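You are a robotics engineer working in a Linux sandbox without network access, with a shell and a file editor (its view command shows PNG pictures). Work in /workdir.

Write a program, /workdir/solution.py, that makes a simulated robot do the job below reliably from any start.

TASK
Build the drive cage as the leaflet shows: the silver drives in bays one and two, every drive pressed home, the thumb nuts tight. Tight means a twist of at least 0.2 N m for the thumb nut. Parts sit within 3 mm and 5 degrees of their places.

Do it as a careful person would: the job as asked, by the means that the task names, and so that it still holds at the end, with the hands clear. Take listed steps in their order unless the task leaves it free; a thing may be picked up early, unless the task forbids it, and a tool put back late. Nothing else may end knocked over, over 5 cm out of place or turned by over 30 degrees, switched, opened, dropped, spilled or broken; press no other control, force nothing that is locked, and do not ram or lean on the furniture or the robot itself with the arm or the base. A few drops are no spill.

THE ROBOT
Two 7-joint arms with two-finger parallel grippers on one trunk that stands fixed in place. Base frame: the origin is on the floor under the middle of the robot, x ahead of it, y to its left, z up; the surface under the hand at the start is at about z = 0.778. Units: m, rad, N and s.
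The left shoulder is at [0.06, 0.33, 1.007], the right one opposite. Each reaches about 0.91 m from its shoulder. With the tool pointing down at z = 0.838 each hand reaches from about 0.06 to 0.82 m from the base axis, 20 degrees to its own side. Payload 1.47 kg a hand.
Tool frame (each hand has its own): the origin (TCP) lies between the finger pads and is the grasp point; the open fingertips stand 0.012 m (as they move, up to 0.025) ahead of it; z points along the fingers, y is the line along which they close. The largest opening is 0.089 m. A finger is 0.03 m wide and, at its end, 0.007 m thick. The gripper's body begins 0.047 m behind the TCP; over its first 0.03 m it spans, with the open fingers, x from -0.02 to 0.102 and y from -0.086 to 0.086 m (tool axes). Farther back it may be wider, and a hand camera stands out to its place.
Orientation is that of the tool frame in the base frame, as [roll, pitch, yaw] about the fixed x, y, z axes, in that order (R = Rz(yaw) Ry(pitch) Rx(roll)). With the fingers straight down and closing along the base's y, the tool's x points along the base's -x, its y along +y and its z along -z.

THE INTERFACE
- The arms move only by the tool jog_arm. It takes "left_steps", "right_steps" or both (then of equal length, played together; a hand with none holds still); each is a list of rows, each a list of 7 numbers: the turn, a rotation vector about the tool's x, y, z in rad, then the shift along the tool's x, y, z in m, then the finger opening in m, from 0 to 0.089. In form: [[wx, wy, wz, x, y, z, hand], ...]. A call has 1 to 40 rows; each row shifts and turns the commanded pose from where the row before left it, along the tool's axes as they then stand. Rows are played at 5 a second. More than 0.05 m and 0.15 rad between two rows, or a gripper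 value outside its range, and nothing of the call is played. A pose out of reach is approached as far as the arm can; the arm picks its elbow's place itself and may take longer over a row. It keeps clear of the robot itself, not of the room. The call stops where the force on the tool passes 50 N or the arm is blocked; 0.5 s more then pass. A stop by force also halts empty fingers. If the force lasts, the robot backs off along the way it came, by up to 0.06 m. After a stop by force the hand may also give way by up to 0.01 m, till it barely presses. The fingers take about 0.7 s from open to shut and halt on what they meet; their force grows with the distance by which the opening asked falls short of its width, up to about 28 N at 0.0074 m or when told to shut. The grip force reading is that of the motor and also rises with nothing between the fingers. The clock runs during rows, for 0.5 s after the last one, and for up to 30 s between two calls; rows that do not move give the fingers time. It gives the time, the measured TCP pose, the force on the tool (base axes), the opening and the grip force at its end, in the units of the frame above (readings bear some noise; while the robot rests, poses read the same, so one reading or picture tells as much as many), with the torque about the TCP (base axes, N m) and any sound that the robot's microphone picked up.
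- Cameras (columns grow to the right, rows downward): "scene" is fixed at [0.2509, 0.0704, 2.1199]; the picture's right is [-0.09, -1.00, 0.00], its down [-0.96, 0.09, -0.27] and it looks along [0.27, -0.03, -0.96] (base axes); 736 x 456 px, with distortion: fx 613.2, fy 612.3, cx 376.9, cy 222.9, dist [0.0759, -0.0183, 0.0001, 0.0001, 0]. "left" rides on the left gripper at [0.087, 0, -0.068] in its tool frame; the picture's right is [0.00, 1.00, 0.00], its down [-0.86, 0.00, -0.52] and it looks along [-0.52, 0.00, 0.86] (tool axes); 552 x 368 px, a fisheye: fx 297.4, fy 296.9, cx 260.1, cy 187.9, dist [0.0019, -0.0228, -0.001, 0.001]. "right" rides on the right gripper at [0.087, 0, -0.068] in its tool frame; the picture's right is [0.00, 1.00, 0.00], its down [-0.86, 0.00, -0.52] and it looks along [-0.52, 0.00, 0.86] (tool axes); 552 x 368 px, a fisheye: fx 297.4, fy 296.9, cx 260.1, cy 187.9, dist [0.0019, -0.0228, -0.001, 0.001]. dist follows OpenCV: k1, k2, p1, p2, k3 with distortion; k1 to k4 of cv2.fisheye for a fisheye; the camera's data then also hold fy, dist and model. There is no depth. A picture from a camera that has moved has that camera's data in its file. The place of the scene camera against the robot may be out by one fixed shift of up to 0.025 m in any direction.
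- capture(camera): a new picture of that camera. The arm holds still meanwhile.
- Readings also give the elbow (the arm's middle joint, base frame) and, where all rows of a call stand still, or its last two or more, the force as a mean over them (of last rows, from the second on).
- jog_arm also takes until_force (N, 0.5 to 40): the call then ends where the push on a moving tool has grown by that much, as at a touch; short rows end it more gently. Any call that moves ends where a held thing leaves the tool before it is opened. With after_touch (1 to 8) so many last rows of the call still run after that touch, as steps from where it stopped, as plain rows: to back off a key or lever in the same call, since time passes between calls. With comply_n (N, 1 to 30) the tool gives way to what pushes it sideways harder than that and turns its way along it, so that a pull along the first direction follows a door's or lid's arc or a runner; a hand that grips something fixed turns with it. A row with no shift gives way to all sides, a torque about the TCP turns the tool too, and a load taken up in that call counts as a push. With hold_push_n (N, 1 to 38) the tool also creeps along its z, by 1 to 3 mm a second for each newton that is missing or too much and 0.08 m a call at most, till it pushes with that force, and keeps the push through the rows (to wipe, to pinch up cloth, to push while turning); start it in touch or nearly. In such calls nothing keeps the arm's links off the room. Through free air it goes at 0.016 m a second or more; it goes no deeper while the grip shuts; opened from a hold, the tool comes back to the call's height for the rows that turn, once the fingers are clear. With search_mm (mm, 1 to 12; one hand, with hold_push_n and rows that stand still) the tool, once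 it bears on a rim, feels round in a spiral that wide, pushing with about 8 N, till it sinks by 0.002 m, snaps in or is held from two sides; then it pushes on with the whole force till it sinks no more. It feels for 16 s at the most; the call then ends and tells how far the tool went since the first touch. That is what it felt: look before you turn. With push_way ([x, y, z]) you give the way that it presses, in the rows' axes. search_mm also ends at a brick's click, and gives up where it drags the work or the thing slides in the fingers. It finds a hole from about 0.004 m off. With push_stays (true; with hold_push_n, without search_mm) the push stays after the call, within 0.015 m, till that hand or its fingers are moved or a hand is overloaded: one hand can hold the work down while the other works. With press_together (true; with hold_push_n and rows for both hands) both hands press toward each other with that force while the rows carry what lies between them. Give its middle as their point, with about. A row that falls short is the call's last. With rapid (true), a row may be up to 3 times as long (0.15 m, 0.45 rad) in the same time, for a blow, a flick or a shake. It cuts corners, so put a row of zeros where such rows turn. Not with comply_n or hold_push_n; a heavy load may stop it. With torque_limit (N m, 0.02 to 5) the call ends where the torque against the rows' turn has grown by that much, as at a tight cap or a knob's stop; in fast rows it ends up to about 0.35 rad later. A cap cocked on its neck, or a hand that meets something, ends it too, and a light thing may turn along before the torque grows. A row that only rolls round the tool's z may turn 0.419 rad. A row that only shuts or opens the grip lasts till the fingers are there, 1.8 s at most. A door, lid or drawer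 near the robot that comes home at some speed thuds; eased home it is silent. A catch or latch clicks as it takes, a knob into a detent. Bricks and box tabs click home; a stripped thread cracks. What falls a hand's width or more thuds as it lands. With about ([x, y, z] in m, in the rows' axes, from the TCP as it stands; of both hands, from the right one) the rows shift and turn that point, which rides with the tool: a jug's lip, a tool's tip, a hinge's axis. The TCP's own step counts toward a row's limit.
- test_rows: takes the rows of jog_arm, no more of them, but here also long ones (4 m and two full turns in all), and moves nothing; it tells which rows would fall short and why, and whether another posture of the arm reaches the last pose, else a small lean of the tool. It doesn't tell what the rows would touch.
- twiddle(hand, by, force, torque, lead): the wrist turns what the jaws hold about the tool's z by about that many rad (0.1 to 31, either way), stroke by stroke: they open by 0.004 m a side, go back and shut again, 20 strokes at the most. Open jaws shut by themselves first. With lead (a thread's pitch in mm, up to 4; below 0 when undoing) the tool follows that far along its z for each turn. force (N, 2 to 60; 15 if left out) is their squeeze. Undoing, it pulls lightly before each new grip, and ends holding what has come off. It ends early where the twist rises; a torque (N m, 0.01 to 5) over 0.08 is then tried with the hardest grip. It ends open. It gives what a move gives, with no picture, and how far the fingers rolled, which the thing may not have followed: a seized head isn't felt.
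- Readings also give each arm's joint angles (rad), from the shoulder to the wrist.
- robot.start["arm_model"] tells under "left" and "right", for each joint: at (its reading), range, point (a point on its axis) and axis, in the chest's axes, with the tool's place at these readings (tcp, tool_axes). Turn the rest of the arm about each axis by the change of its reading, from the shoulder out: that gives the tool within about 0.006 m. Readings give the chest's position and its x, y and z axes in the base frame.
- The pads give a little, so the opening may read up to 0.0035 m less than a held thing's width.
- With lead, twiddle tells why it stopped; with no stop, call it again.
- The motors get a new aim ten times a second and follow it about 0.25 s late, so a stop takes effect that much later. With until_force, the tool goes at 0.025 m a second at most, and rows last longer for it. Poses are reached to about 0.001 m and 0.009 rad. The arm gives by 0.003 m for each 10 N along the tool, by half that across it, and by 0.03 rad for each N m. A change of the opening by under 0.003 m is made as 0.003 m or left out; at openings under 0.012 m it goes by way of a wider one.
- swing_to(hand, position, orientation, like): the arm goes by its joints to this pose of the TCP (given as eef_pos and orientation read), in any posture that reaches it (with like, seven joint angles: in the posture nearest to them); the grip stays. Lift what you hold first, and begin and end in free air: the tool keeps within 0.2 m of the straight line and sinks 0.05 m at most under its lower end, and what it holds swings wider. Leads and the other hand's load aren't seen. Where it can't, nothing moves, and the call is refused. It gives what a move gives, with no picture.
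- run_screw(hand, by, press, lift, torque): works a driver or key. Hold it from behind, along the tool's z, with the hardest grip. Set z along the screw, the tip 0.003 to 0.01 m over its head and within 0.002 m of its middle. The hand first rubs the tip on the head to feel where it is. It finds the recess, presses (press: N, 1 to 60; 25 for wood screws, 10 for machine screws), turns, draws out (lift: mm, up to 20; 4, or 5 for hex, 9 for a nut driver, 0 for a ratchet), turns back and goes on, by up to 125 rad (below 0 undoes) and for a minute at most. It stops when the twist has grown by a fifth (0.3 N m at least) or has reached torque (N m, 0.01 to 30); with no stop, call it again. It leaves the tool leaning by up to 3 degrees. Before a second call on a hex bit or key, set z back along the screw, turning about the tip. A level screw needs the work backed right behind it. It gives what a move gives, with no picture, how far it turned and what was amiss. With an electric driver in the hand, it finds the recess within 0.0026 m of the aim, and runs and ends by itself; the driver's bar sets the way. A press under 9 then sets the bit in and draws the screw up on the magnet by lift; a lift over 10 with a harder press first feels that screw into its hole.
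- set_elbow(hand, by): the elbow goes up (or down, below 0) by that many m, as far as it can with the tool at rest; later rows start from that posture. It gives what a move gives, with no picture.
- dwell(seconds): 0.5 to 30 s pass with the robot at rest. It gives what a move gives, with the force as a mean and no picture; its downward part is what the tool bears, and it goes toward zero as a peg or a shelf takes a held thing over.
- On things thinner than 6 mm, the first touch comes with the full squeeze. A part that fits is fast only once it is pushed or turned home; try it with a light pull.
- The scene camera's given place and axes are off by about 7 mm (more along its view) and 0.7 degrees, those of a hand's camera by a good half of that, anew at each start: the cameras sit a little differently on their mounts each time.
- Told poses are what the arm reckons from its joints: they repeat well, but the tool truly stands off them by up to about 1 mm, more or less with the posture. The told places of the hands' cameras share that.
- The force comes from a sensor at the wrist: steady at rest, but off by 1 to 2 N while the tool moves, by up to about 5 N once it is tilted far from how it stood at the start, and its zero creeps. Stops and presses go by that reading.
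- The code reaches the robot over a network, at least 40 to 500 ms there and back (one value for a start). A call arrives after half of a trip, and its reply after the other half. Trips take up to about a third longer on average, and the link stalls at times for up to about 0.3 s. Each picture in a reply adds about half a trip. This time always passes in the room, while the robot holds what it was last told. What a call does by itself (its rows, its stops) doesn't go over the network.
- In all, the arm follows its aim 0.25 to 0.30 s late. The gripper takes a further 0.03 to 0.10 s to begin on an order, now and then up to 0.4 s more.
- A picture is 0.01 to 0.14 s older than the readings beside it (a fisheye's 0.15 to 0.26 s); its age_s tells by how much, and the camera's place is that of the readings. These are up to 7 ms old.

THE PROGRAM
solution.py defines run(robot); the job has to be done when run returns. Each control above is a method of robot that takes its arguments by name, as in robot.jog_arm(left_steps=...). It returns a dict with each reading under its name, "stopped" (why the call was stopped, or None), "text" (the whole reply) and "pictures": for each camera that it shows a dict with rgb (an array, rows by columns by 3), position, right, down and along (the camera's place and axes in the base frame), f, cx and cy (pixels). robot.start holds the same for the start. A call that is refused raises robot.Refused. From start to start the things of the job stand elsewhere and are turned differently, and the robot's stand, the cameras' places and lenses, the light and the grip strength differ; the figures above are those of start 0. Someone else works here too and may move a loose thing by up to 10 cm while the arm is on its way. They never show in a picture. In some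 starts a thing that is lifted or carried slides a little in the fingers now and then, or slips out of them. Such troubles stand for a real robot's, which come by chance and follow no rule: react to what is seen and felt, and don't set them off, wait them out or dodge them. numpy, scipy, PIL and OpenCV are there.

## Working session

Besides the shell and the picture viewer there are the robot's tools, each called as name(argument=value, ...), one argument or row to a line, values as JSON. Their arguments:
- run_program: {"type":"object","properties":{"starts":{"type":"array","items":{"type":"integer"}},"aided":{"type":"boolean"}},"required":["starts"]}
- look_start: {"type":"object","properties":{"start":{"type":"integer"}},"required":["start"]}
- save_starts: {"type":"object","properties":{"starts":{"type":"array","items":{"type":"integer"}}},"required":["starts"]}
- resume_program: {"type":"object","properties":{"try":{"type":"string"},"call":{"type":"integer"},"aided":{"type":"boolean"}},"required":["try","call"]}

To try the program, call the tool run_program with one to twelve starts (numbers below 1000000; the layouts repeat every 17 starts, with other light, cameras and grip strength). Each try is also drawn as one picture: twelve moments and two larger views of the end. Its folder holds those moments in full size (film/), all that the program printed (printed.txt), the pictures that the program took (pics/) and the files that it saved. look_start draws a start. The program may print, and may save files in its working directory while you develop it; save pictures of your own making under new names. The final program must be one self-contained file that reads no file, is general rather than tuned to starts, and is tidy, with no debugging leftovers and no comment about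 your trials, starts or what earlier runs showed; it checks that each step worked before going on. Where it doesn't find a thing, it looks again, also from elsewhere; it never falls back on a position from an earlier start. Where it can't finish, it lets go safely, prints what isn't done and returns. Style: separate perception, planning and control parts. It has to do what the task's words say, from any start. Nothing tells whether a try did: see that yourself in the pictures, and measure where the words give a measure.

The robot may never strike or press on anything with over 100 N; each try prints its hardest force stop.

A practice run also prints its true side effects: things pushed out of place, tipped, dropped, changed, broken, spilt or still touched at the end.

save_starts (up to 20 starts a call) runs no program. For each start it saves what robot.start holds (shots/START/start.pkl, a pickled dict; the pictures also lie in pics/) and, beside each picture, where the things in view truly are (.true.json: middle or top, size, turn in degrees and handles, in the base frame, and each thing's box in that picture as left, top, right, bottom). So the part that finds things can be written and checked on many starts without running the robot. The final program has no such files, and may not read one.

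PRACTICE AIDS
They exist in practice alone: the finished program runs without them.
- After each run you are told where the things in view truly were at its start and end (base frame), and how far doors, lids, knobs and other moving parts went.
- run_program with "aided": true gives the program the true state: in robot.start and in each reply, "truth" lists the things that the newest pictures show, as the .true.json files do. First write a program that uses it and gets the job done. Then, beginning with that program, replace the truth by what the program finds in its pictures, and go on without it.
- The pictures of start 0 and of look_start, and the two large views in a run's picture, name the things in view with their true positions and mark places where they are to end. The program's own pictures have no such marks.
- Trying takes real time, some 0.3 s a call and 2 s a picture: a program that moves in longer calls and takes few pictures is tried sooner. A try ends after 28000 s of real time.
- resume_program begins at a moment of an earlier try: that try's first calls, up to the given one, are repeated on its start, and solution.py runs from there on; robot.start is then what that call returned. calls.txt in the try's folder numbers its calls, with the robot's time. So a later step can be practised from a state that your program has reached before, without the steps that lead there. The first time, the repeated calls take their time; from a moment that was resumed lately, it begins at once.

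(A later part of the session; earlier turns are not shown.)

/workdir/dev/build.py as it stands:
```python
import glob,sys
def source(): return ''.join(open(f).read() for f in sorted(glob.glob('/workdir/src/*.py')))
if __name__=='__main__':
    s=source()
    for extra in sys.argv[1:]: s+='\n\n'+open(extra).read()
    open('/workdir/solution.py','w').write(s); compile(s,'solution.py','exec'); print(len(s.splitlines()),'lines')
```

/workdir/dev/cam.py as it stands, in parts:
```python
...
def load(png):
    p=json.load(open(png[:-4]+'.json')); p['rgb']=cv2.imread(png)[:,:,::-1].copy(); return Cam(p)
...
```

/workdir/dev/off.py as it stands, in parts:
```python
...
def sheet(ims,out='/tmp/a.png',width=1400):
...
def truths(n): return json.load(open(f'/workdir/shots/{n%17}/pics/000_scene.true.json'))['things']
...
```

```bash
cd /workdir; cat dev/off.py
```

```text
"""offline helpers: from off import * gives the program's names too"""
import sys,json,glob,time,pickle; sys.path.insert(0,'/workdir/dev')
import build
open('/tmp/sol_mod.py','w').write(build.source()); sys.path.insert(0,'/tmp')
from sol_mod import *
np.set_printoptions(precision=2,suppress=True,linewidth=200)
def pic(f):
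    p=json.load(open(f[:-4]+'.json')); p['rgb']=cv2.imread(f)[:,:,::-1].copy(); return p
def start_of(n): return pickle.load(open(f'/workdir/shots/{n%17}/start.pkl','rb'))
def rtool(r,side): return make_pose(Rotation.from_euler('xyz',r[side+'_orientation']).as_matrix(),np.array(r[side+'_eef_pos'])*1000-778*Z)
def cams(n,run=None):
    s=start_of(n); return {k:Camera(k,pic(f'{run}/pics/000_{k}.png') if run else s['pictures'][k],rtool(s,k)) for k in ('left','right')}
def view(C,f,w=None):
    k='left' if 'left' in f.split('/')[-1] else 'right'; v=View(C[k],pic(f),{},Boxes()); v.file=f; v.w=w
    if w is not None and 'hand_boxes' in globals(): v.hands=hand_boxes(w).moved(v.pose)
    return v
def overlay(v,things,others=(),scale=3,crop=None,g=1.0,reach=2,pad=12):
    im=cv2.resize(np.clip(v.image**g*255,0,255).astype(np.uint8)[:,:,::-1],None,fx=scale,fy=scale,interpolation=cv2.INTER_CUBIC).copy(); allp=[]
    for _,t,seen in sightings([v],things,others):
        P,off,st,_=measure(v,t,seen,reach); T=t.shape.outline(t.pose_in(v),v.eye[:3,3])[1][seen]
        a=v.project(P); d=unit(v.project(P+0.1*T)-a); allp.append(a)
        for ai,di,o,s in zip(a,d,off,st):
            q=s*np.exp(-(o/1.2)**2); c=(0,255,0) if q>0.5 else (0,255,255) if q>0.2 else (0,0,255)
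            p0,p1=(((ai+k*di+0.5)*scale-0.5)*16 for k in (-0.9,0.9)); cv2.line(im,tuple(p0.astype(int)),tuple(p1.astype(int)),c,1,cv2.LINE_AA,4)
    if crop is None and allp:
        a=np.concatenate(allp); crop=[*np.maximum(a.min(0)-pad,0),*(a.max(0)+pad)]
    if crop is not None and crop!='all':
        x0,y0,x1,y1=(int(c*scale) for c in crop); im=im[y0:y1,x0:x1]
    return im
def sheet(ims,out='/tmp/a.png',width=1400):
    rows=[[]]
    for i in ims:
        i=cv2.copyMakeBorder(i[:,:width-3],0,3,0,3,0)
        if sum(j.shape[1] for j in rows[-1])+i.shape[1]>width: rows.append([])
        rows[-1].append(i)
    R=[]
    for r in rows:
        H=max(i.shape[0] for i in r); R.append(np.hstack([cv2.copyMakeBorder(i,0,H-i.shape[0],0,0,0) for i in r]))
    W=max(r.shape[1] for r in R); cv2.imwrite(out,np.vstack([cv2.copyMakeBorder(r,0,0,0,W-r.shape[1],0) for r in R]))
def fmt(p): return f'({p[0,3]:.1f},{p[1,3]:.1f},{p[2,3]:.1f}) yaw {yaw_of(p):.1f} tilt {tilt_of(p):.1f}'
def truths(n): return json.load(open(f'/workdir/shots/{n%17}/pics/000_scene.true.json'))['things']
def ortho(v,pose,ax,val,ur,vr,s=5,g=1,grid=10):
    u=np.arange(ur[0]*s,ur[1]*s+1)/s; w=np.arange(vr[1]*s,vr[0]*s-1,-1)/s
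    U,V=np.meshgrid(u,w); W=np.full_like(U,val)
    vs=v if isinstance(v,list) else [v]
    P=apply(pose,np.stack({'z':(U,V,W),'y':(U,W,V),'x':(W,U,V)}[ax],-1))
    im=np.mean([cv2.remap(x.image[:,:,::-1].copy(),x.project(P).astype(np.float32),None,cv2.INTER_CUBIC) for x in vs],0)
    im=np.clip(im,0,1)**g; lo,hi=np.percentile(im,[0.5,99.5]); im=np.clip((im-lo)/(hi-lo)*255,0,255).astype(np.uint8).copy()
    for a in range(int(np.ceil(ur[0]/grid))*grid,int(ur[1])+1,grid):
        cv2.putText(im,str(a),(int((a-ur[0])*s)-8,10),0,0.35,(0,255,255),1)
        for b in range(int(np.ceil(vr[0]/grid))*grid,int(vr[1])+1,grid):
            cv2.drawMarker(im,(int((a-ur[0])*s),int((vr[1]-b)*s)),(0,0,255),cv2.MARKER_CROSS,5,1)
    for b in range(int(np.ceil(vr[0]/grid))*grid,int(vr[1])+1,grid): cv2.putText(im,str(b),(0,int((vr[1]-b)*s)+4),0,0.35,(0,255,255),1)
    return im
TOLD=make_pose(Rotation.from_matrix(np.array([[0,1,0],[-0.856,0,-0.517],[-0.517,0,0.856]]).T).as_matrix(),(86.8,0,-67.6))@nudge([-0.43,0.1,0.11,0.00022,0.00174,0.00015])
def cams(n,run=None):
    s=start_of(n); return {k:Camera(k,p,picture_pose(p)@inverse(TOLD)) for k in ('left','right') for p in [pic(f'{run}/pics/000_{k}.png') if run else s['pictures'][k]]}
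def mount_err(c): return difference(c.told_mount,c.pose)*[1,1,1,1e3,1e3,1e3]
def audit(pairs,others=(),reach=3,fold=None,minn=25):
    """pairs: (views, thing). per straight edge (folded by symmetry): the shift in mm that fits best"""
    G={}
    for views,th in pairs:
        S=th.shape.samples
        for v,_,seen in sightings(views,[th],[o for o in others if o is not th]):
            P,off,st,g=measure(v,th,seen,reach); g=g@th.pose_in(v)[:3,:3]
            for s,o,w,gi in zip(S[seen],off,st,g):
                a=np.abs(s[3:6]).argmax()
                if abs(s[3+a])<0.999: continue
                p=s[:3].copy(); gi=gi.copy(); p[a]=0
                for k in (fold or ()):
                    if p[k]<0: p[k]*=-1; gi[k]*=-1
                if s[12]: G.setdefault(('post',abs(s[12])),[]).append((o,w,np.array([np.linalg.norm(gi)*-np.sign(s[12])*np.sign(gi@np.cross(s[:3]-apply(inverse(th.pose_in(v)),v.eye[:3,3]),s[3:6])*(1 if not fold else 0) or 1),0,0]))); continue
                G.setdefault(('xyz'[a],*np.round(p,1)),[]).append((o,w,gi))
    for k,L in sorted(G.items(),key=str):
        if len(L)<minn or k[0]=='post': continue
        o,w,g=(np.array(x) for x in zip(*L)); x=np.zeros(3)
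        for sc in (2,1,0.7,0.7):
            ww=w/(1+((o-g@x)/sc)**2); H=g.T*ww@g+np.eye(3)*3; x=np.linalg.solve(H,g.T@(ww*o))
        print('  ',k[0],np.array(k[1:]),'n',len(L),'str %.2f in %.2f'%(w.mean(),(w*np.exp(-((o-g@x)/1.2)**2)).mean()),'shift',np.round(x,1)+0,'sd',np.round(np.sqrt(np.diag(np.linalg.inv(H)))*(np.array(list('xyz'))!=k[0]),1))
def load2():
    D=pickle.load(open('/workdir/dev/fit2.pkl','rb')); C=cams(2); V={}
    for k in C: C[k].pose=D['C'][k]
    for k,(f,p) in D['V'].items(): V[k]=view(C,f,89); V[k].pose=p
    sh=dict(floor=floor_shape,bp=backplane_shape,w=wall_shape,cover=cover_shape,div=divider_shape,dr=drive_shape,rw=lambda:rack_shape(166,88,24),rdiv=lambda:rack_shape(212,94,24),rdr=lambda:rack_shape(226,92,29))
    return C,V,{n:Thing(n,sh[n.rstrip('0123456789')](),p) for n,p in D['T'].items()}
def survey_views(run,n,w=None):
    C=cams(n,run); fs=[f for f in sorted(glob.glob(run+'/pics/*_[lr]*.png')) if '/000_' not in f]
    return C,[view(C,f,w) for f in fs]
```

View /workdir/start0/pics/000_scene.png

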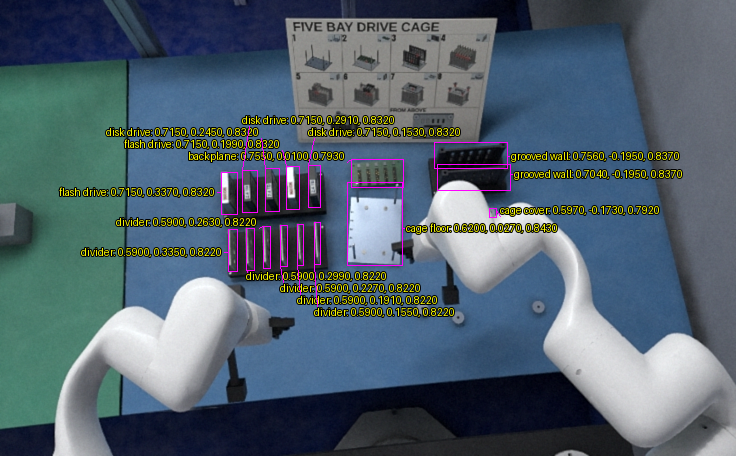

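```bash
cd /workdir; cat > /tmp/t.py <<'E'
import sys; sys.path.insert(0,'dev')
from off import *
T=truths(0)
for t in T: print({k:v for k,v in t.items() if k not in('box',)})
E
python3 /tmp/t.py | cut -c1-260
```

```text
{'name': 'cage floor', 'centre': [0.62, 0.027, 0.843], 'size': [0.152, 0.116, 0.13], 'yaw': 172.0, 'tilt': 0, 'foot_top_z': [0.778, 0.908]}
{'name': 'backplane', 'centre': [0.755, 0.01, 0.793], 'size': [0.116, 0.058, 0.01], 'yaw': -90.0, 'tilt': 0, 'foot_top_z': [0.788, 0.798]}
{'name': 'grooved wall', 'centre': [0.704, -0.195, 0.837], 'size': [0.145, 0.013, 0.11], 'yaw': -90.0, 'tilt': 0, 'foot_top_z': [0.782, 0.892]}
{'name': 'grooved wall', 'centre': [0.756, -0.195, 0.837], 'size': [0.145, 0.013, 0.11], 'yaw': 90.0, 'tilt': 0, 'foot_top_z': [0.782, 0.892]}
{'name': 'divider', 'centre': [0.59, 0.335, 0.822], 'size': [0.003, 0.076, 0.08], 'yaw': -90.0, 'tilt': 0, 'foot_top_z': [0.782, 0.862]}
{'name': 'divider', 'centre': [0.59, 0.299, 0.822], 'size': [0.003, 0.076, 0.08], 'yaw': -90.0, 'tilt': 0, 'foot_top_z': [0.782, 0.862]}
{'name': 'divider', 'centre': [0.59, 0.263, 0.822], 'size': [0.003, 0.076, 0.08], 'yaw': -90.0, 'tilt': 0, 'foot_top_z': [0.782, 0.862]}
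{'name': 'divider', 'centre': [0.59, 0.227, 0.822], 'size': [0.003, 0.076, 0.08], 'yaw': -90.0, 'tilt': 0, 'foot_top_z': [0.782, 0.862]}
{'name': 'divider', 'centre': [0.59, 0.191, 0.822], 'size': [0.003, 0.076, 0.08], 'yaw': -90.0, 'tilt': 0, 'foot_top_z': [0.782, 0.862]}
{'name': 'divider', 'centre': [0.59, 0.155, 0.822], 'size': [0.003, 0.076, 0.08], 'yaw': -90.0, 'tilt': 0, 'foot_top_z': [0.782, 0.862]}
{'name': 'cage cover', 'centre': [0.597, -0.173, 0.792], 'size': [0.152, 0.104, 0.029], 'yaw': -89.0, 'tilt': 0, 'foot_top_z': [0.778, 0.807]}
{'name': 'flash drive', 'centre': [0.715, 0.199, 0.832], 'size': [0.015, 0.07, 0.1], 'yaw': -90.0, 'tilt': 0, 'foot_top_z': [0.782, 0.882]}
{'name': 'flash drive', 'centre': [0.715, 0.337, 0.832], 'size': [0.015, 0.07, 0.1], 'yaw': -90.0, 'tilt': 0, 'foot_top_z': [0.782, 0.882]}
{'name': 'disk drive', 'centre': [0.715, 0.153, 0.832], 'size': [0.015, 0.07, 0.1], 'yaw': -90.0, 'tilt': 0, 'foot_top_z': [0.782, 0.882]}
{'name': 'disk drive', 'centre': [0.715, 0.245, 0.832], 'size': [0.015, 0.07, 0.1], 'yaw': -90.0, 'tilt': 0, 'foot_top_z': [0.782, 0.882]}
{'name': 'disk drive', 'centre': [0.715, 0.291, 0.832], 'size': [0.015, 0.07, 0.1], 'yaw': -90.0, 'tilt': 0, 'foot_top_z': [0.782, 0.882]}
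```

```bash
cd /workdir; cat > /tmp/t.py <<'E'
import sys; sys.path.insert(0,'dev')
from off import *
for n in range(17):
    S={}
    for f in glob.glob(f'shots/{n}/pics/*.true.json'):
        for t in json.load(open(f))['things']: S[(t['name'],*t['centre'][:2])]=t
    g=lambda nm:[(round(k[1]*1e3),round(k[2]*1e3),int(t['yaw'])) for k,t in S.items() if k[0]==nm]
    dv=g('divider'); 
    print(n,'floor',g('cage floor'),'bp',g('backplane'),'cover',g('cage cover'),'wall',[w[:2] for w in sorted(g('grooved wall'))[:1]],'div',sorted(dv)[-1][:2] if dv else '','nuts',[x[:2] for x in g('thumb nut')],'flash',sorted(x[1] for x in g('flash drive')))
E
python3 /tmp/t.py; ls runs/023_start0 runs/023_start0/pics | head -40; cat runs/023_start0/log.txt | cut -c1-200 | head -8
```

```text
0 floor [(620, 27, 172)] bp [(755, 10, -90)] cover [(597, -173, -89)] wall [(704, -195)] div (590, 335) nuts [] flash [199, 337]
1 floor [(381, -1, -98)] bp [(657, 13, -91)] cover [(405, -255, -157)] wall [(604, -195)] div (490, 335) nuts [] flash [199, 337]
2 floor [(547, 38, -90)] bp [(662, 52, -87)] cover [(481, -180, -97)] wall [(604, -145)] div (490, 385) nuts [] flash [249, 387]
3 floor [(612, -56, 91)] bp [(755, -40, -90)] cover [(627, -441, -149)] wall [(704, -245)] div (590, 285) nuts [] flash [149, 287]
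4 floor [(506, 78, 6)] bp [(660, 49, -79)] cover [(504, -192, -81)] wall [(604, -145)] div (490, 385) nuts [] flash [249, 387]
5 floor [(446, 100, 171)] bp [(712, 97, -95)] cover [(472, -83, -98)] wall [(654, -95)] div (540, 435) nuts [] flash [299, 437]
6 floor [(390, 59, 96)] bp [(655, 60, -90)] cover [(426, -133, -2)] wall [(604, -145)] div (490, 385) nuts [] flash [249, 387]
7 floor [(469, 56, 4)] bp [(652, 24, -85)] cover [(353, -216, 133)] wall [(604, -195)] div (490, 335) nuts [] flash [199, 337]
8 floor [(488, 25, -71)] bp [(655, 3, -92)] cover [(346, -160, 8)] wall [(604, -195)] div (490, 335) nuts [] flash [199, 337]
9 floor [(523, 45, 170)] bp [(662, 45, -88)] cover [(438, -196, 78)] wall [(604, -145)] div (490, 385) nuts [] flash [249, 387]
10 floor [(518, 11, 14)] bp [(705, 10, -90)] cover [(531, -244, -86)] wall [(654, -195)] div (540, 335) nuts [] flash [199, 337]
11 floor [(394, -65, 177)] bp [(656, -28, -74)] cover [(447, -269, 10)] wall [(604, -245)] div (490, 285) nuts [] flash [149, 287]
12 floor [(481, -31, 91)] bp [(705, -40, -90)] cover [(473, -281, 137)] wall [(654, -245)] div (540, 285) nuts [] flash [149, 287]
13 floor [(375, -51, -60)] bp [(657, 13, -100)] cover [(538, -474, -73)] wall [(604, -195)] div (490, 335) nuts [] flash [199, 337]
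14 floor [(543, 28, 108)] bp [(700, 0, -100)] cover [(419, -189, 126)] wall [(654, -195)] div (540, 335) nuts [] flash [199, 337]
15 floor [(537, 9, 44)] bp [(699, 2, -93)] cover [(554, -186, -88)] wall [(654, -195)] div (540, 335) nuts [] flash [199, 337]
16 floor [(507, 15, -46)] bp [(754, 6, -82)] cover [(573, -213, -97)] wall [(704, -195)] div (590, 335) nuts [] flash [199, 337]
runs/023_start0:
calls.txt
film
film.png
log.txt
pics
printed.txt
rec.pkl
solution.py

runs/023_start0/pics:
000_left.json
000_left.png
000_right.json
000_right.png
000_scene.json
000_scene.png
008_left.json
008_left.png
010_left.json
010_left.png
013_left.json
013_left.png
015_left.json
015_left.png
018_left.json
018_left.png
021_left.json
021_left.png
025_right.json
025_right.png
027_right.json
027_right.png
030_right.json
030_right.png
032_right.json
032_right.png
035_right.json
035_right.png
038_right.json
[5 12s] left (441.2,330.4,236.6) yaw 0.0 tilt 168.0 err [-0.18 -0.09  0.19  0.76 -0.44  3.91] q [ 0.01 -0.49 -0.01  2.43 -0.01  0.99  0.  ] plan [-0.   -0.49  0.    2.43  0.    1.   -0.  ]
[6 12s]    mount [ 0.38 -1.38  0.52 -4.32  2.28 -0.48]
[7 15s] left (659.5,300.4,240.2) yaw 0.0 tilt 158.0 err [-0.06 -0.39  0.07 -0.1  -1.97 -3.71] q [ 0.03  0.14  0.03  1.85 -0.04  0.76  0.08] plan [ 0.05  0.14  0.    1.86 -0.03  0.76  0.07]
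[8 15s]    mount [ 0.43 -1.41  0.3  -4.28  1.33  0.14]
[9 18s] left (647.0,40.4,239.8) yaw 0.0 tilt 155.0 err [-0.28 -0.09  0.46  1.9  -1.33  3.63] q [ 0.4   0.34  0.14  1.6  -0.35  0.85  0.7 ] plan [ 0.52  0.33  0.    1.61 -0.28  0.84  0.67]
[10 18s]    mount [ 0.06 -1.62  0.04 -4.67  1.62 -0.33]
[11 23s] left (534.0,39.9,216.4) yaw 70.0 tilt 170.0 err [ 0.55  0.41 -0.11  2.77  2.48  4.65] q [ 0.58  0.32  0.05  1.55 -0.19  1.32  1.89] plan [ 0.62  0.31  0.    1.56 -0.17  1.32  1.89]
[12 23s]    mount [ 0.71 -1.2   0.35 -4.18 -0.73  0.79]
```

```bash
cd /workdir; ls -t /tmp/*.py | head -12; grep -l "EdgeGrid" /tmp/*.py; for f in $(grep -l "EdgeGrid" /tmp/*.py | grep -v sol_mod); do echo "== $f"; cat $f; done | head -90; cat runs/023_start0/printed.txt | head -30
```

```text
/tmp/sol_mod.py
/tmp/t.py
/tmp/t2.py
/tmp/exp.py
/tmp/sol_mod.py
```

```bash
cd /workdir; ls runs/021_start10 runs/007_start3; grep -rl "thumb nut" runs shots --include=*.json --include=*.txt | sed 's/\/[^\/]*$//' | sort | uniq -c | head -20; cat > /tmp/t.py <<'E'
import sys; sys.path.insert(0,'dev')
from off import *
ims=[cv2.resize(cv2.imread(f'shots/{n}/pics/000_scene.png')[30:440,60:736],None,fx=0.5,fy=0.5,interpolation=cv2.INTER_AREA) for n in range(1,17)]
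sheet(ims,width=1380)
E
python3 /tmp/t.py
```

```text
runs/007_start3:
calls.txt
film
film.png
pics
printed.txt
solution.py

runs/021_start10:
calls.txt
film
film.png
log.txt
pics
printed.txt
solution.py
```

View /tmp/a.png

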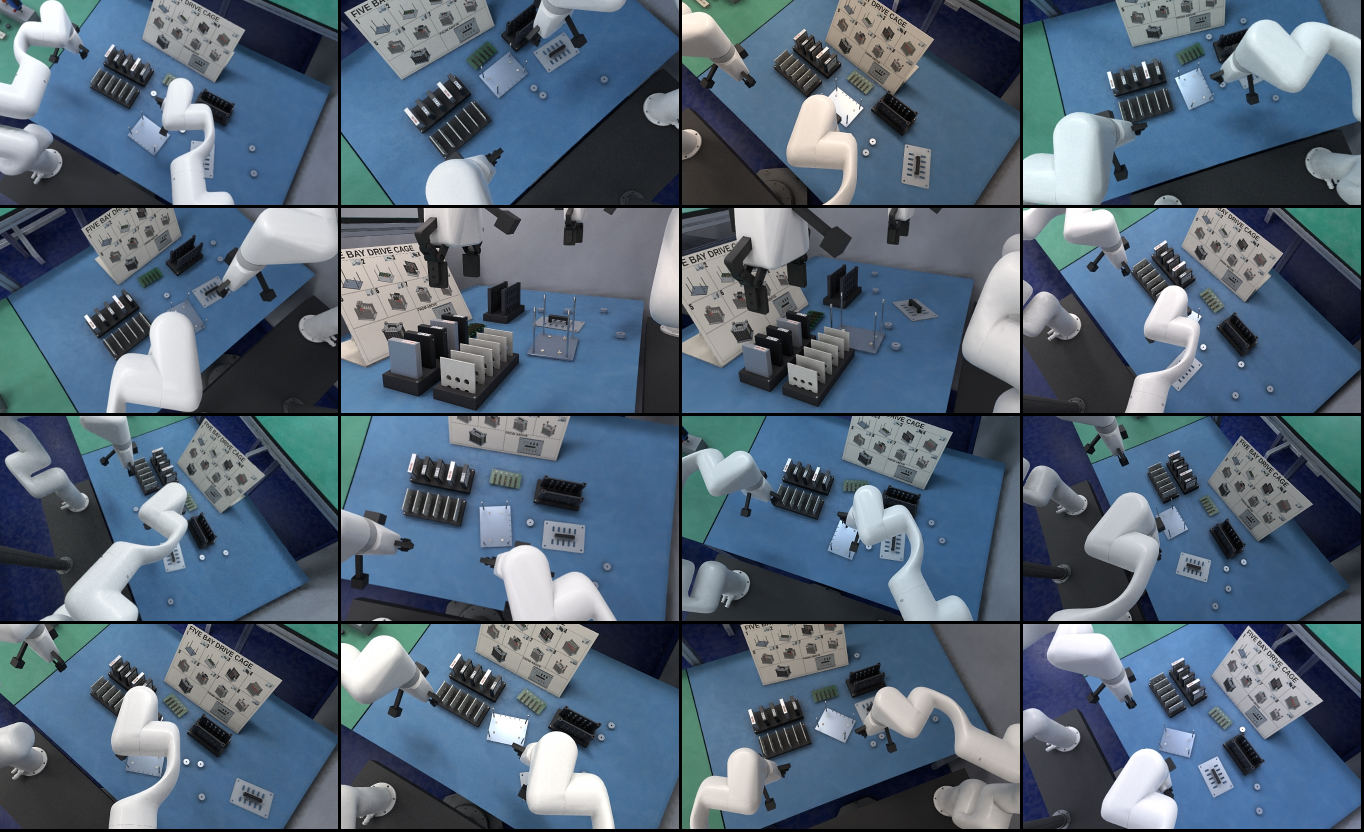

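```bash
cd /workdir; grep -l twiddle runs/*/solution.py; awk '/^def run/,0' runs/020_start2/solution.py | head -60; cut -c1-220 runs/020_start2/log.txt | head -40
```

```text
runs/015_start2/solution.py
runs/016_start2/solution.py
runs/017_start2/solution.py
def run(robot):
    L=Arm2(robot,'left'); A=Arm2(robot,'right'); q=dict(verbose=False); log=open('log.txt','w')
    L.go(L.p*[1,1,0]+[0,0,1.13],**q); A.go(A.p*[1,1,0]+[0,0,1.13],**q)
    import io,contextlib
    with contextlib.redirect_stdout(io.StringIO()): L.sw([0.42,0.15,1.05]); A.sw([0.42,-0.35,1.08])
    rng=np.random.default_rng(0)
    def rep(tag): print(f'{tag:12s}',np.round((L.p-L.cp)*1000,1),np.round(Rot.from_matrix(L.R@L.cR.T).as_rotvec()*1000,0),L.last['t'],file=log,flush=True)
    for k in range(3):
        L.to([0.45,0.25,1.0],0,**q); L.to([0.38+0.02*k,-0.03,1.0],0,**q); rep('arrive')
        dz(L,0,still=3,**q); rep('still')
        for d in (-3,-3,-3,-3): dz(L,d/1000,**q); rep(f'dz{d}')
        for d in (10,-10,10): dz(L,d/1000,**q); rep(f'dz{d}')
        for d in (-3,-3,-10): dz(L,d/1000,until_force=4,**q); rep(f'uf{d}')
        for d in (0.5,0.5,0.5,-0.5,-0.5,-0.5): L.to(L.cp+[d/1000,0,-0.002],0,**q); rep(f'dx{d}')
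        for d in (0.5,0.5,-0.5,-0.5): L.to(L.cp+[0,d/1000,0.002],0,**q); rep(f'dy{d}')
arrive       [0.1 0.3 0.5] [-2.  0.  0.] 14.6
still        [-0.1  0.2  0.3] [-1.  0.  0.] 16.0
dz-3         [ 0.3  0.2 -0.1] [-1.  2.  0.] 16.8
dz-3         [0.2 0.1 0.1] [-1.  0.  0.] 18.4
dz-3         [ 0.4 -0.2 -0.4] [-1.  2.  0.] 19.2
dz-3         [ 0.5 -0.2  0.1] [-2.  0.  0.] 20.0
dz10         [0.  0.2 0.4] [-2.  0.  0.] 20.8
dz-10        [ 0.5 -0.1  0.6] [-1.  2.  0.] 21.6
dz10         [0.  0.1 0.2] [-2.  0.  0.] 22.4
uf-3         [ 0.4 -0.1  0.1] [-1.  2.  0.] 23.2
uf-3         [ 0.2  0.  -0.2] [-1.  2.  0.] 24.0
uf-10        [ 0.3 -0.4 -0.2] [-1.  2.  0.] 25.0
dx0.5        [-0.2 -0.2 -0.2] [-1.  2.  0.] 25.8
dx0.5        [ 0.3  0.5 -0.5] [-1.  2.  0.] 26.6
dx0.5        [ 0.7 -0.5  0.8] [-2.  0.  0.] 27.4
dx-0.5       [0.2 0.4 0.6] [-1.  0.  0.] 28.2
dx-0.5       [ 0.1 -0.5  0.7] [-1.  2.  0.] 29.0
dx-0.5       [ 0.6 -0.5  0.5] [-1.  2.  0.] 29.8
dy0.5        [-0.3 -0.2 -0.3] [-2.  0.  0.] 30.6
dy0.5        [ 0.8  0.1 -0.3] [-2.  0.  0.] 31.4
dy-0.5       [-0.2 -0.4 -0.3] [-2.  0.  0.] 32.2
dy-0.5       [ 0.3 -0.3 -0.2] [-1.  2.  0.] 33.0
arrive       [ 0.  -0.2  0.3] [2. 0. 0.] 37.4
still        [-0.1 -0.3  0.3] [0. 0. 0.] 38.8
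dz-3         [-0.3 -0.3  0.1] [ 0.  2. -0.] 39.6
dz-3         [ 0.1 -0.4  0.7] [0. 0. 0.] 40.4
dz-3         [ 0.  -0.5  0.4] [ 0.  2. -0.] 41.2
dz-3         [ 0.1 -0.7  0.2] [ 0.  2. -0.] 42.0
dz10         [-0.1 -0.5  0.8] [-2.  0.  0.] 42.8
dz-10        [ 0.1 -0.8  0. ] [ 0.  2. -0.] 43.6
dz10         [ 0.3 -0.1  0.6] [-2.  0.  0.] 44.4
uf-3         [ 0.1 -1.   0.4] [0. 0. 0.] 45.2
uf-3         [ 0.4 -0.2  0. ] [ 0.  2. -0.] 46.0
uf-10        [0.1 0.  0.1] [0. 0. 0.] 47.0
dx0.5        [-0.4  0.2  0.7] [0. 0. 0.] 47.8
dx0.5        [ 0.  -0.5  0.7] [ 0.  2. -0.] 48.5
dx0.5        [-0.1  0.4  0.5] [ 1.  2. -0.] 49.4
dx-0.5       [0.7 0.2 0.2] [0. 0. 0.] 50.1
dx-0.5       [-0.1 -0.1  0.1] [0. 0. 0.] 51.0
dx-0.5       [0.5 0.1 0.3] [ 0.  2. -0.] 51.8
```

```bash
cd /workdir; for r in 016 017; do echo "=== $r"; awk '/^def run/,0' runs/${r}_start2/solution.py | cut -c1-230 | head -40; cut -c1-200 runs/${r}_start2/printed.txt | head -34; done; grep -n "def spin" -A12 runs/017_start2/solution.py | cut -c1-220
```

```text
=== 016
def run(robot):
    L,A=both(robot); A.w=0.039; q=dict(verbose=False)
    def tr(n,cam='right'):
        T=truth(robot,show=False,cam=cam); print([(t['centre'],t['yaw'],t['tilt']) for t in T if n in t['name'] or 'cover' in t['name'] or 'floor' in t['name']]); return [t for t in T if n in t['name']]
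    t=time.time(); r=robot.twiddle(hand='right',by=25,lead=0.8,torque=0.3); A.take(r); print(A.p,A.width,A.F,said(r),r['t'],time.time()-t); tr('nut')
    adopt(A); print(A.h,A.q)
    dz(A,0.04,w=0.039,**q)
    mv(A,[0.283,-0.234,0.95],0,w=0.04,**q); mv(A,[0.283,-0.234,0.82],0,**q)
    dz(A,-0.04,step=0.005,until_force=3); dz(A,0.003,**q)
    dz(A,0,w=0); dz(A,0.16,still=3,**q); tr('nut')
    mv(A,[0.589,-0.029,0.96],90,**q); mv(A,[0.589,-0.029,0.94],90,still=3); tr('nut')
    r=dz(A,-0.03,step=0.003,until_force=3); print(r['text'][-200:])
    for i in range(3): dz(A,-0.0015,still=2)
    tr('nut')
[ 0.5061 -0.0288  0.9379] 0.0 [-0.1  0.3  0.4] fingers rolled: 0.0 | strokes: 0 | stopped: the jaws are shut, and hold nothing 346.6 1.5350127220153809
[([0.547, 0.038, 0.843], -90.0, 0), ([0.548, 0.038, 0.91], -90.0, 1), ([0.548, -0.137, 0.785], -76.0, 0), ([0.283, -0.234, 0.785], -28.0, 0)]
[50.0192 -0.2865 -0.2058] [0.562, 0.255, 0.038, 1.805, -0.016, 1.087, -0.267]
right to [ 0.283 -0.234  0.78 ] [0. 0. 0.] err [ 0.  -0.1 22.3] [-0.6  0.   0. ] w 0.0389 g 0.1 F [-0.3 -2.   2.3] T [-0.01  0.02  0.03] stopped in row 6 (right hand): the force on the tool changed by
right to [ 0.283  -0.2341  0.8053] [0. 0. 0.] err [-0.2 -0.2  0.2] [-0.6 -2.  -0. ] w 0.0245 g 27.1 F [ 0.4 -0.2  0.1] T [ 0.    0.05 -0.01] None 354.6 0.9 q3 0.035
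[([0.547, 0.038, 0.843], -90.0, 0), ([0.548, 0.038, 0.91], -90.0, 1), ([0.548, -0.137, 0.785], -76.0, 0), ([0.283, -0.234, 0.946], -20.0, 1)]
right to [ 0.589 -0.029  0.94 ] [90.  0.  0.] err [-1.   0.6 -0.5] [-2.  -3.6 -3.8] w 0.0245 g 27.3 F [0.  0.1 0.1] T [-0.03  0.    0.  ] None 361.3 1.6 q3 0.024
[([0.547, 0.038, 0.843], -90.0, 0), ([0.548, 0.038, 0.91], -90.0, 1), ([0.548, -0.137, 0.785], -76.0, 0), ([0.588, -0.028, 0.92], 69.0, 0)]
right to [ 0.589 -0.029  0.91 ] [90.  0.  0.] err [-0.3 -0.1 17.9] [-2.  -3.6 -3.8] w 0.0245 g 27.2 F [ 0.  -0.1  0.8] T [-0.03 -0.02 -0.01] stopped in row 6 (right hand): the force on the tool change
.0], [0.0, 1.0, 0.0], [0.0, 0.0, 1.0]]
stopped in row 6 (right hand): the force on the tool changed by as much as was asked; the commanded pose now lies on the row's line, as far along as the tool got
right to [ 0.5887 -0.0291  0.9264] [90.  0.  0.] err [ 0.  -0.1  1.5] [ 1.  -1.6  5.2] w 0.0245 g 27.0 F [-0.7 -0.3  3.2] T [-0.11 -0.11  0.01] None 364.3 2.3 q3 0.028
right to [ 0.5887 -0.0291  0.9249] [90.  0.  0.] err [ 0.  -0.1  2.9] [3.  0.6 5.2] w 0.0245 g 27.0 F [-0.4 -1.3  5.9] T [-0.1   0.    0.04] None 365.5 2.1 q3 0.028
right to [ 0.5887 -0.0291  0.9234] [90.  0.  0.] err [ 0.  -0.1  4.4] [ 3.  -1.6  5.2] w 0.0239 g 26.7 F [-0.9 -1.7  7.1] T [-0.12  0.03  0.03] None 366.7 2.3 q3 0.028
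[([0.547, 0.038, 0.843], -90.0, 0), ([0.548, 0.038, 0.91], -90.0, 1), ([0.548, -0.137, 0.785], -76.0, 0), ([0.589, -0.029, 0.909], 70.0, 0)]
=== 017
def run(robot):
    L,A=both(robot); A.w=0.0; q=dict(verbose=False)
    def tr(n,cam='right'):
        T=truth(robot,show=False,cam=cam); print([(t['centre'],t['yaw'],t['tilt']) for t in T if n in t['name'] and t['centre'][2]>.85 or 'cover' in t['name'] or 'floor' in t['name']]); return [t for t in T if n in t['name']]
    def roll(a,w,**kw):
        n=int(np.ceil(abs(a)/0.41)); t=time.time()
        r=robot.jog_arm(right_steps=[[0,0,a/n,0,0,0,w]]*n,**kw); A.take(r); print(round(a,2),A.p,A.q,A.width,A.F,A.T,said(r)[:150],r['t'],round(time.time()-t,1)); return r
    def grip(w,d=0):
        r=robot.jog_arm(right_steps=[[0,0,0,0,0,d,w]]); A.take(r)
    grip(0,-0.0015)
    for i in range(9):
        r=roll(2.5-A.q[6],0,torque_limit=0.12)
        if r['stopped']: break
        grip(0.034); tr('nut'); roll(-2.5-A.q[6],0.034); grip(0)
    tr('nut')
    t=time.time(); r=robot.twiddle(hand='right',by=4,lead=0.8,torque=0.28); A.take(r); print(A.p,A.width,A.F,said(r),r['t'],time.time()-t); tr('nut')
3.55 [ 0.5886 -0.0285  0.9275] [0.925, 0.562, -0.545, 1.471, 0.309, 1.19, 2.311] 0.0239 [1.  1.2 3.3] [-0.13 -0.09  0.01]  370.0 6.9
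[([0.547, 0.038, 0.843], -90.0, 0), ([0.547, 0.038, 0.908], -91.0, 0)]
-4.81 [ 0.5881 -0.0294  0.925 ] [0.309, 0.518, 0.271, 1.477, -0.141, 1.168, -2.236] 0.034 [ 0.3  0.2 -0.1] [-0.06  0.04  0.  ]  374.2 2.4
4.74 [ 0.5884 -0.03    0.9248] [0.913, 0.557, -0.525, 1.477, 0.293, 1.185, 2.244] 0.0239 [-0.5 -2.1  0.3] [-0.04  0.1   0.02]  378.2 8.2
[([0.547, 0.037, 0.843], -91.0, 0), ([0.548, 0.038, 0.908], -91.0, 0)]
-4.75 [ 0.5883 -0.0292  0.9251] [0.337, 0.513, 0.234, 1.478, -0.124, 1.164, -2.26] 0.034 [ 0.3 -0.1 -0.1] [ 0.    0.02 -0.01]  382.3 2.0
4.76 [ 0.5884 -0.0299  0.9248] [0.909, 0.557, -0.522, 1.475, 0.29, 1.187, 2.264] 0.0239 [-1.1 -2.9  1.8] [-0.12  0.07  0.01]  386.3 11.0
[([0.547, 0.037, 0.843], -91.0, 0), ([0.548, 0.038, 0.908], -91.0, 0)]
-4.76 [ 0.5883 -0.0293  0.9253] [0.328, 0.517, 0.244, 1.473, -0.12, 1.169, -2.258] 0.034 [0.2 0.1 0.1] [-0.03  0.01  0.  ]  390.4 2.4
4.76 [ 0.5884 -0.0297  0.9249] [0.904, 0.557, -0.513, 1.475, 0.284, 1.185, 2.267] 0.0239 [ 1.7 -2.   0. ] [ 0.09 -0.08 -0.01]  394.4 10.0
[([0.547, 0.037, 0.843], -91.0, 0), ([0.548, 0.038, 0.908], -91.0, 0)]
-4.76 [ 0.5879 -0.029   0.9251] [0.335, 0.517, 0.236, 1.475, -0.12, 1.169, -2.255] 0.034 [-0.2  0.6  0. ] [-0.09 -0.03 -0.02]  398.5 3.0
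4.75 [ 0.5879 -0.0301  0.9243] [0.901, 0.553, -0.508, 1.478, 0.281, 1.183, 2.26] 0.0239 [-1.4 -2.9  0.5] [-0.03 -0.08  0.02]  402.9 10.5
[([0.547, 0.037, 0.843], -91.0, 0), ([0.547, 0.038, 0.908], -91.0, 0)]
-4.76 [ 0.5886 -0.0296  0.9248] [0.321, 0.518, 0.255, 1.475, -0.134, 1.169, -2.265] 0.034 [ 0.1 -0.1  0.3] [-0.01  0.02 -0.01]  407.0 2.2
4.75 [ 0.5883 -0.0301  0.9242] [0.923, 0.56, -0.538, 1.48, 0.3, 1.185, 2.243] 0.0239 [ 0.3 -3.2  0. ] [0.03 0.07 0.03]  411.0 9.8
[([0.547, 0.037, 0.843], -91.0, 0), ([0.547, 0.038, 0.908], -91.0, 0)]
-4.74 [ 0.5883 -0.0293  0.9254] [0.316, 0.517, 0.262, 1.477, -0.136, 1.168, -2.239] 0.034 [ 0.1 -0.2  0.4] [ 0.    0.02 -0.02]  415.1 2.4
4.74 [ 0.5883 -0.0296  0.9247] [0.915, 0.557, -0.525, 1.48, 0.293, 1.182, 2.244] 0.0239 [-0.3 -0.2  0.5] [-0.01  0.03 -0.02]  419.1 10.5
[([0.547, 0.037, 0.843], -91.0, 0), ([0.547, 0.038, 0.908], -91.0, 0)]
-4.74 [ 0.5888 -0.0289  0.9252] [0.305, 0.52, 0.276, 1.477, -0.143, 1.166, -2.243] 0.0344 [0.  0.  0.3] [-0.02  0.    0.  ]  423.4 3.6
4.74 [ 0.5886 -0.0291  0.9244] [0.904, 0.555, -0.513, 1.477, 0.286, 1.182, 2.248] 0.0239 [1.2 0.  0.5] [-0.05  0.04 -0.03]  428.2 14.9
[([0.547, 0.037, 0.843], -91.0, 0), ([0.548, 0.038, 0.908], -91.0, 0)]
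-4.75 [ 0.5886 -0.0291  0.9254] [0.33, 0.515, 0.244, 1.478, -0.127, 1.164, -2.255] 0.0344 [0.1 0.1 0.4] [-0.03  0.02 -0.01]  433.1 2.8
4.75 [ 0.5882 -0.0297  0.925 ] [0.459, 0.503, 0.075, 1.484, -0.04, 1.157, -1.112] 0.0239 [ 0.1 -1.1  0.8] [-0.1   0.05 -0.08] stopped in row 5 (right hand): the torque grew by the amount asked; the co
[([0.547, 0.037, 0.843], -91.0, 0), ([0.548, 0.038, 0.908], -91.0, 0), ([0.588, -0.03, 0.904], 72.0, 0)]
[ 0.5881 -0.0299  0.9251] 0.0364 [ 0.  -0.2  0.4] fingers rolled: 0.942 | strokes: 2 | stopped: the twist at the wrist rose to the torque asked for 450.2 23.958240747451782
[([0.547, 0.037, 0.843], -91.0, 0), ([0.548, 0.038, 0.908], -91.0, 0), ([0.588, -0.03, 0.904], 39.0, 0)]
```

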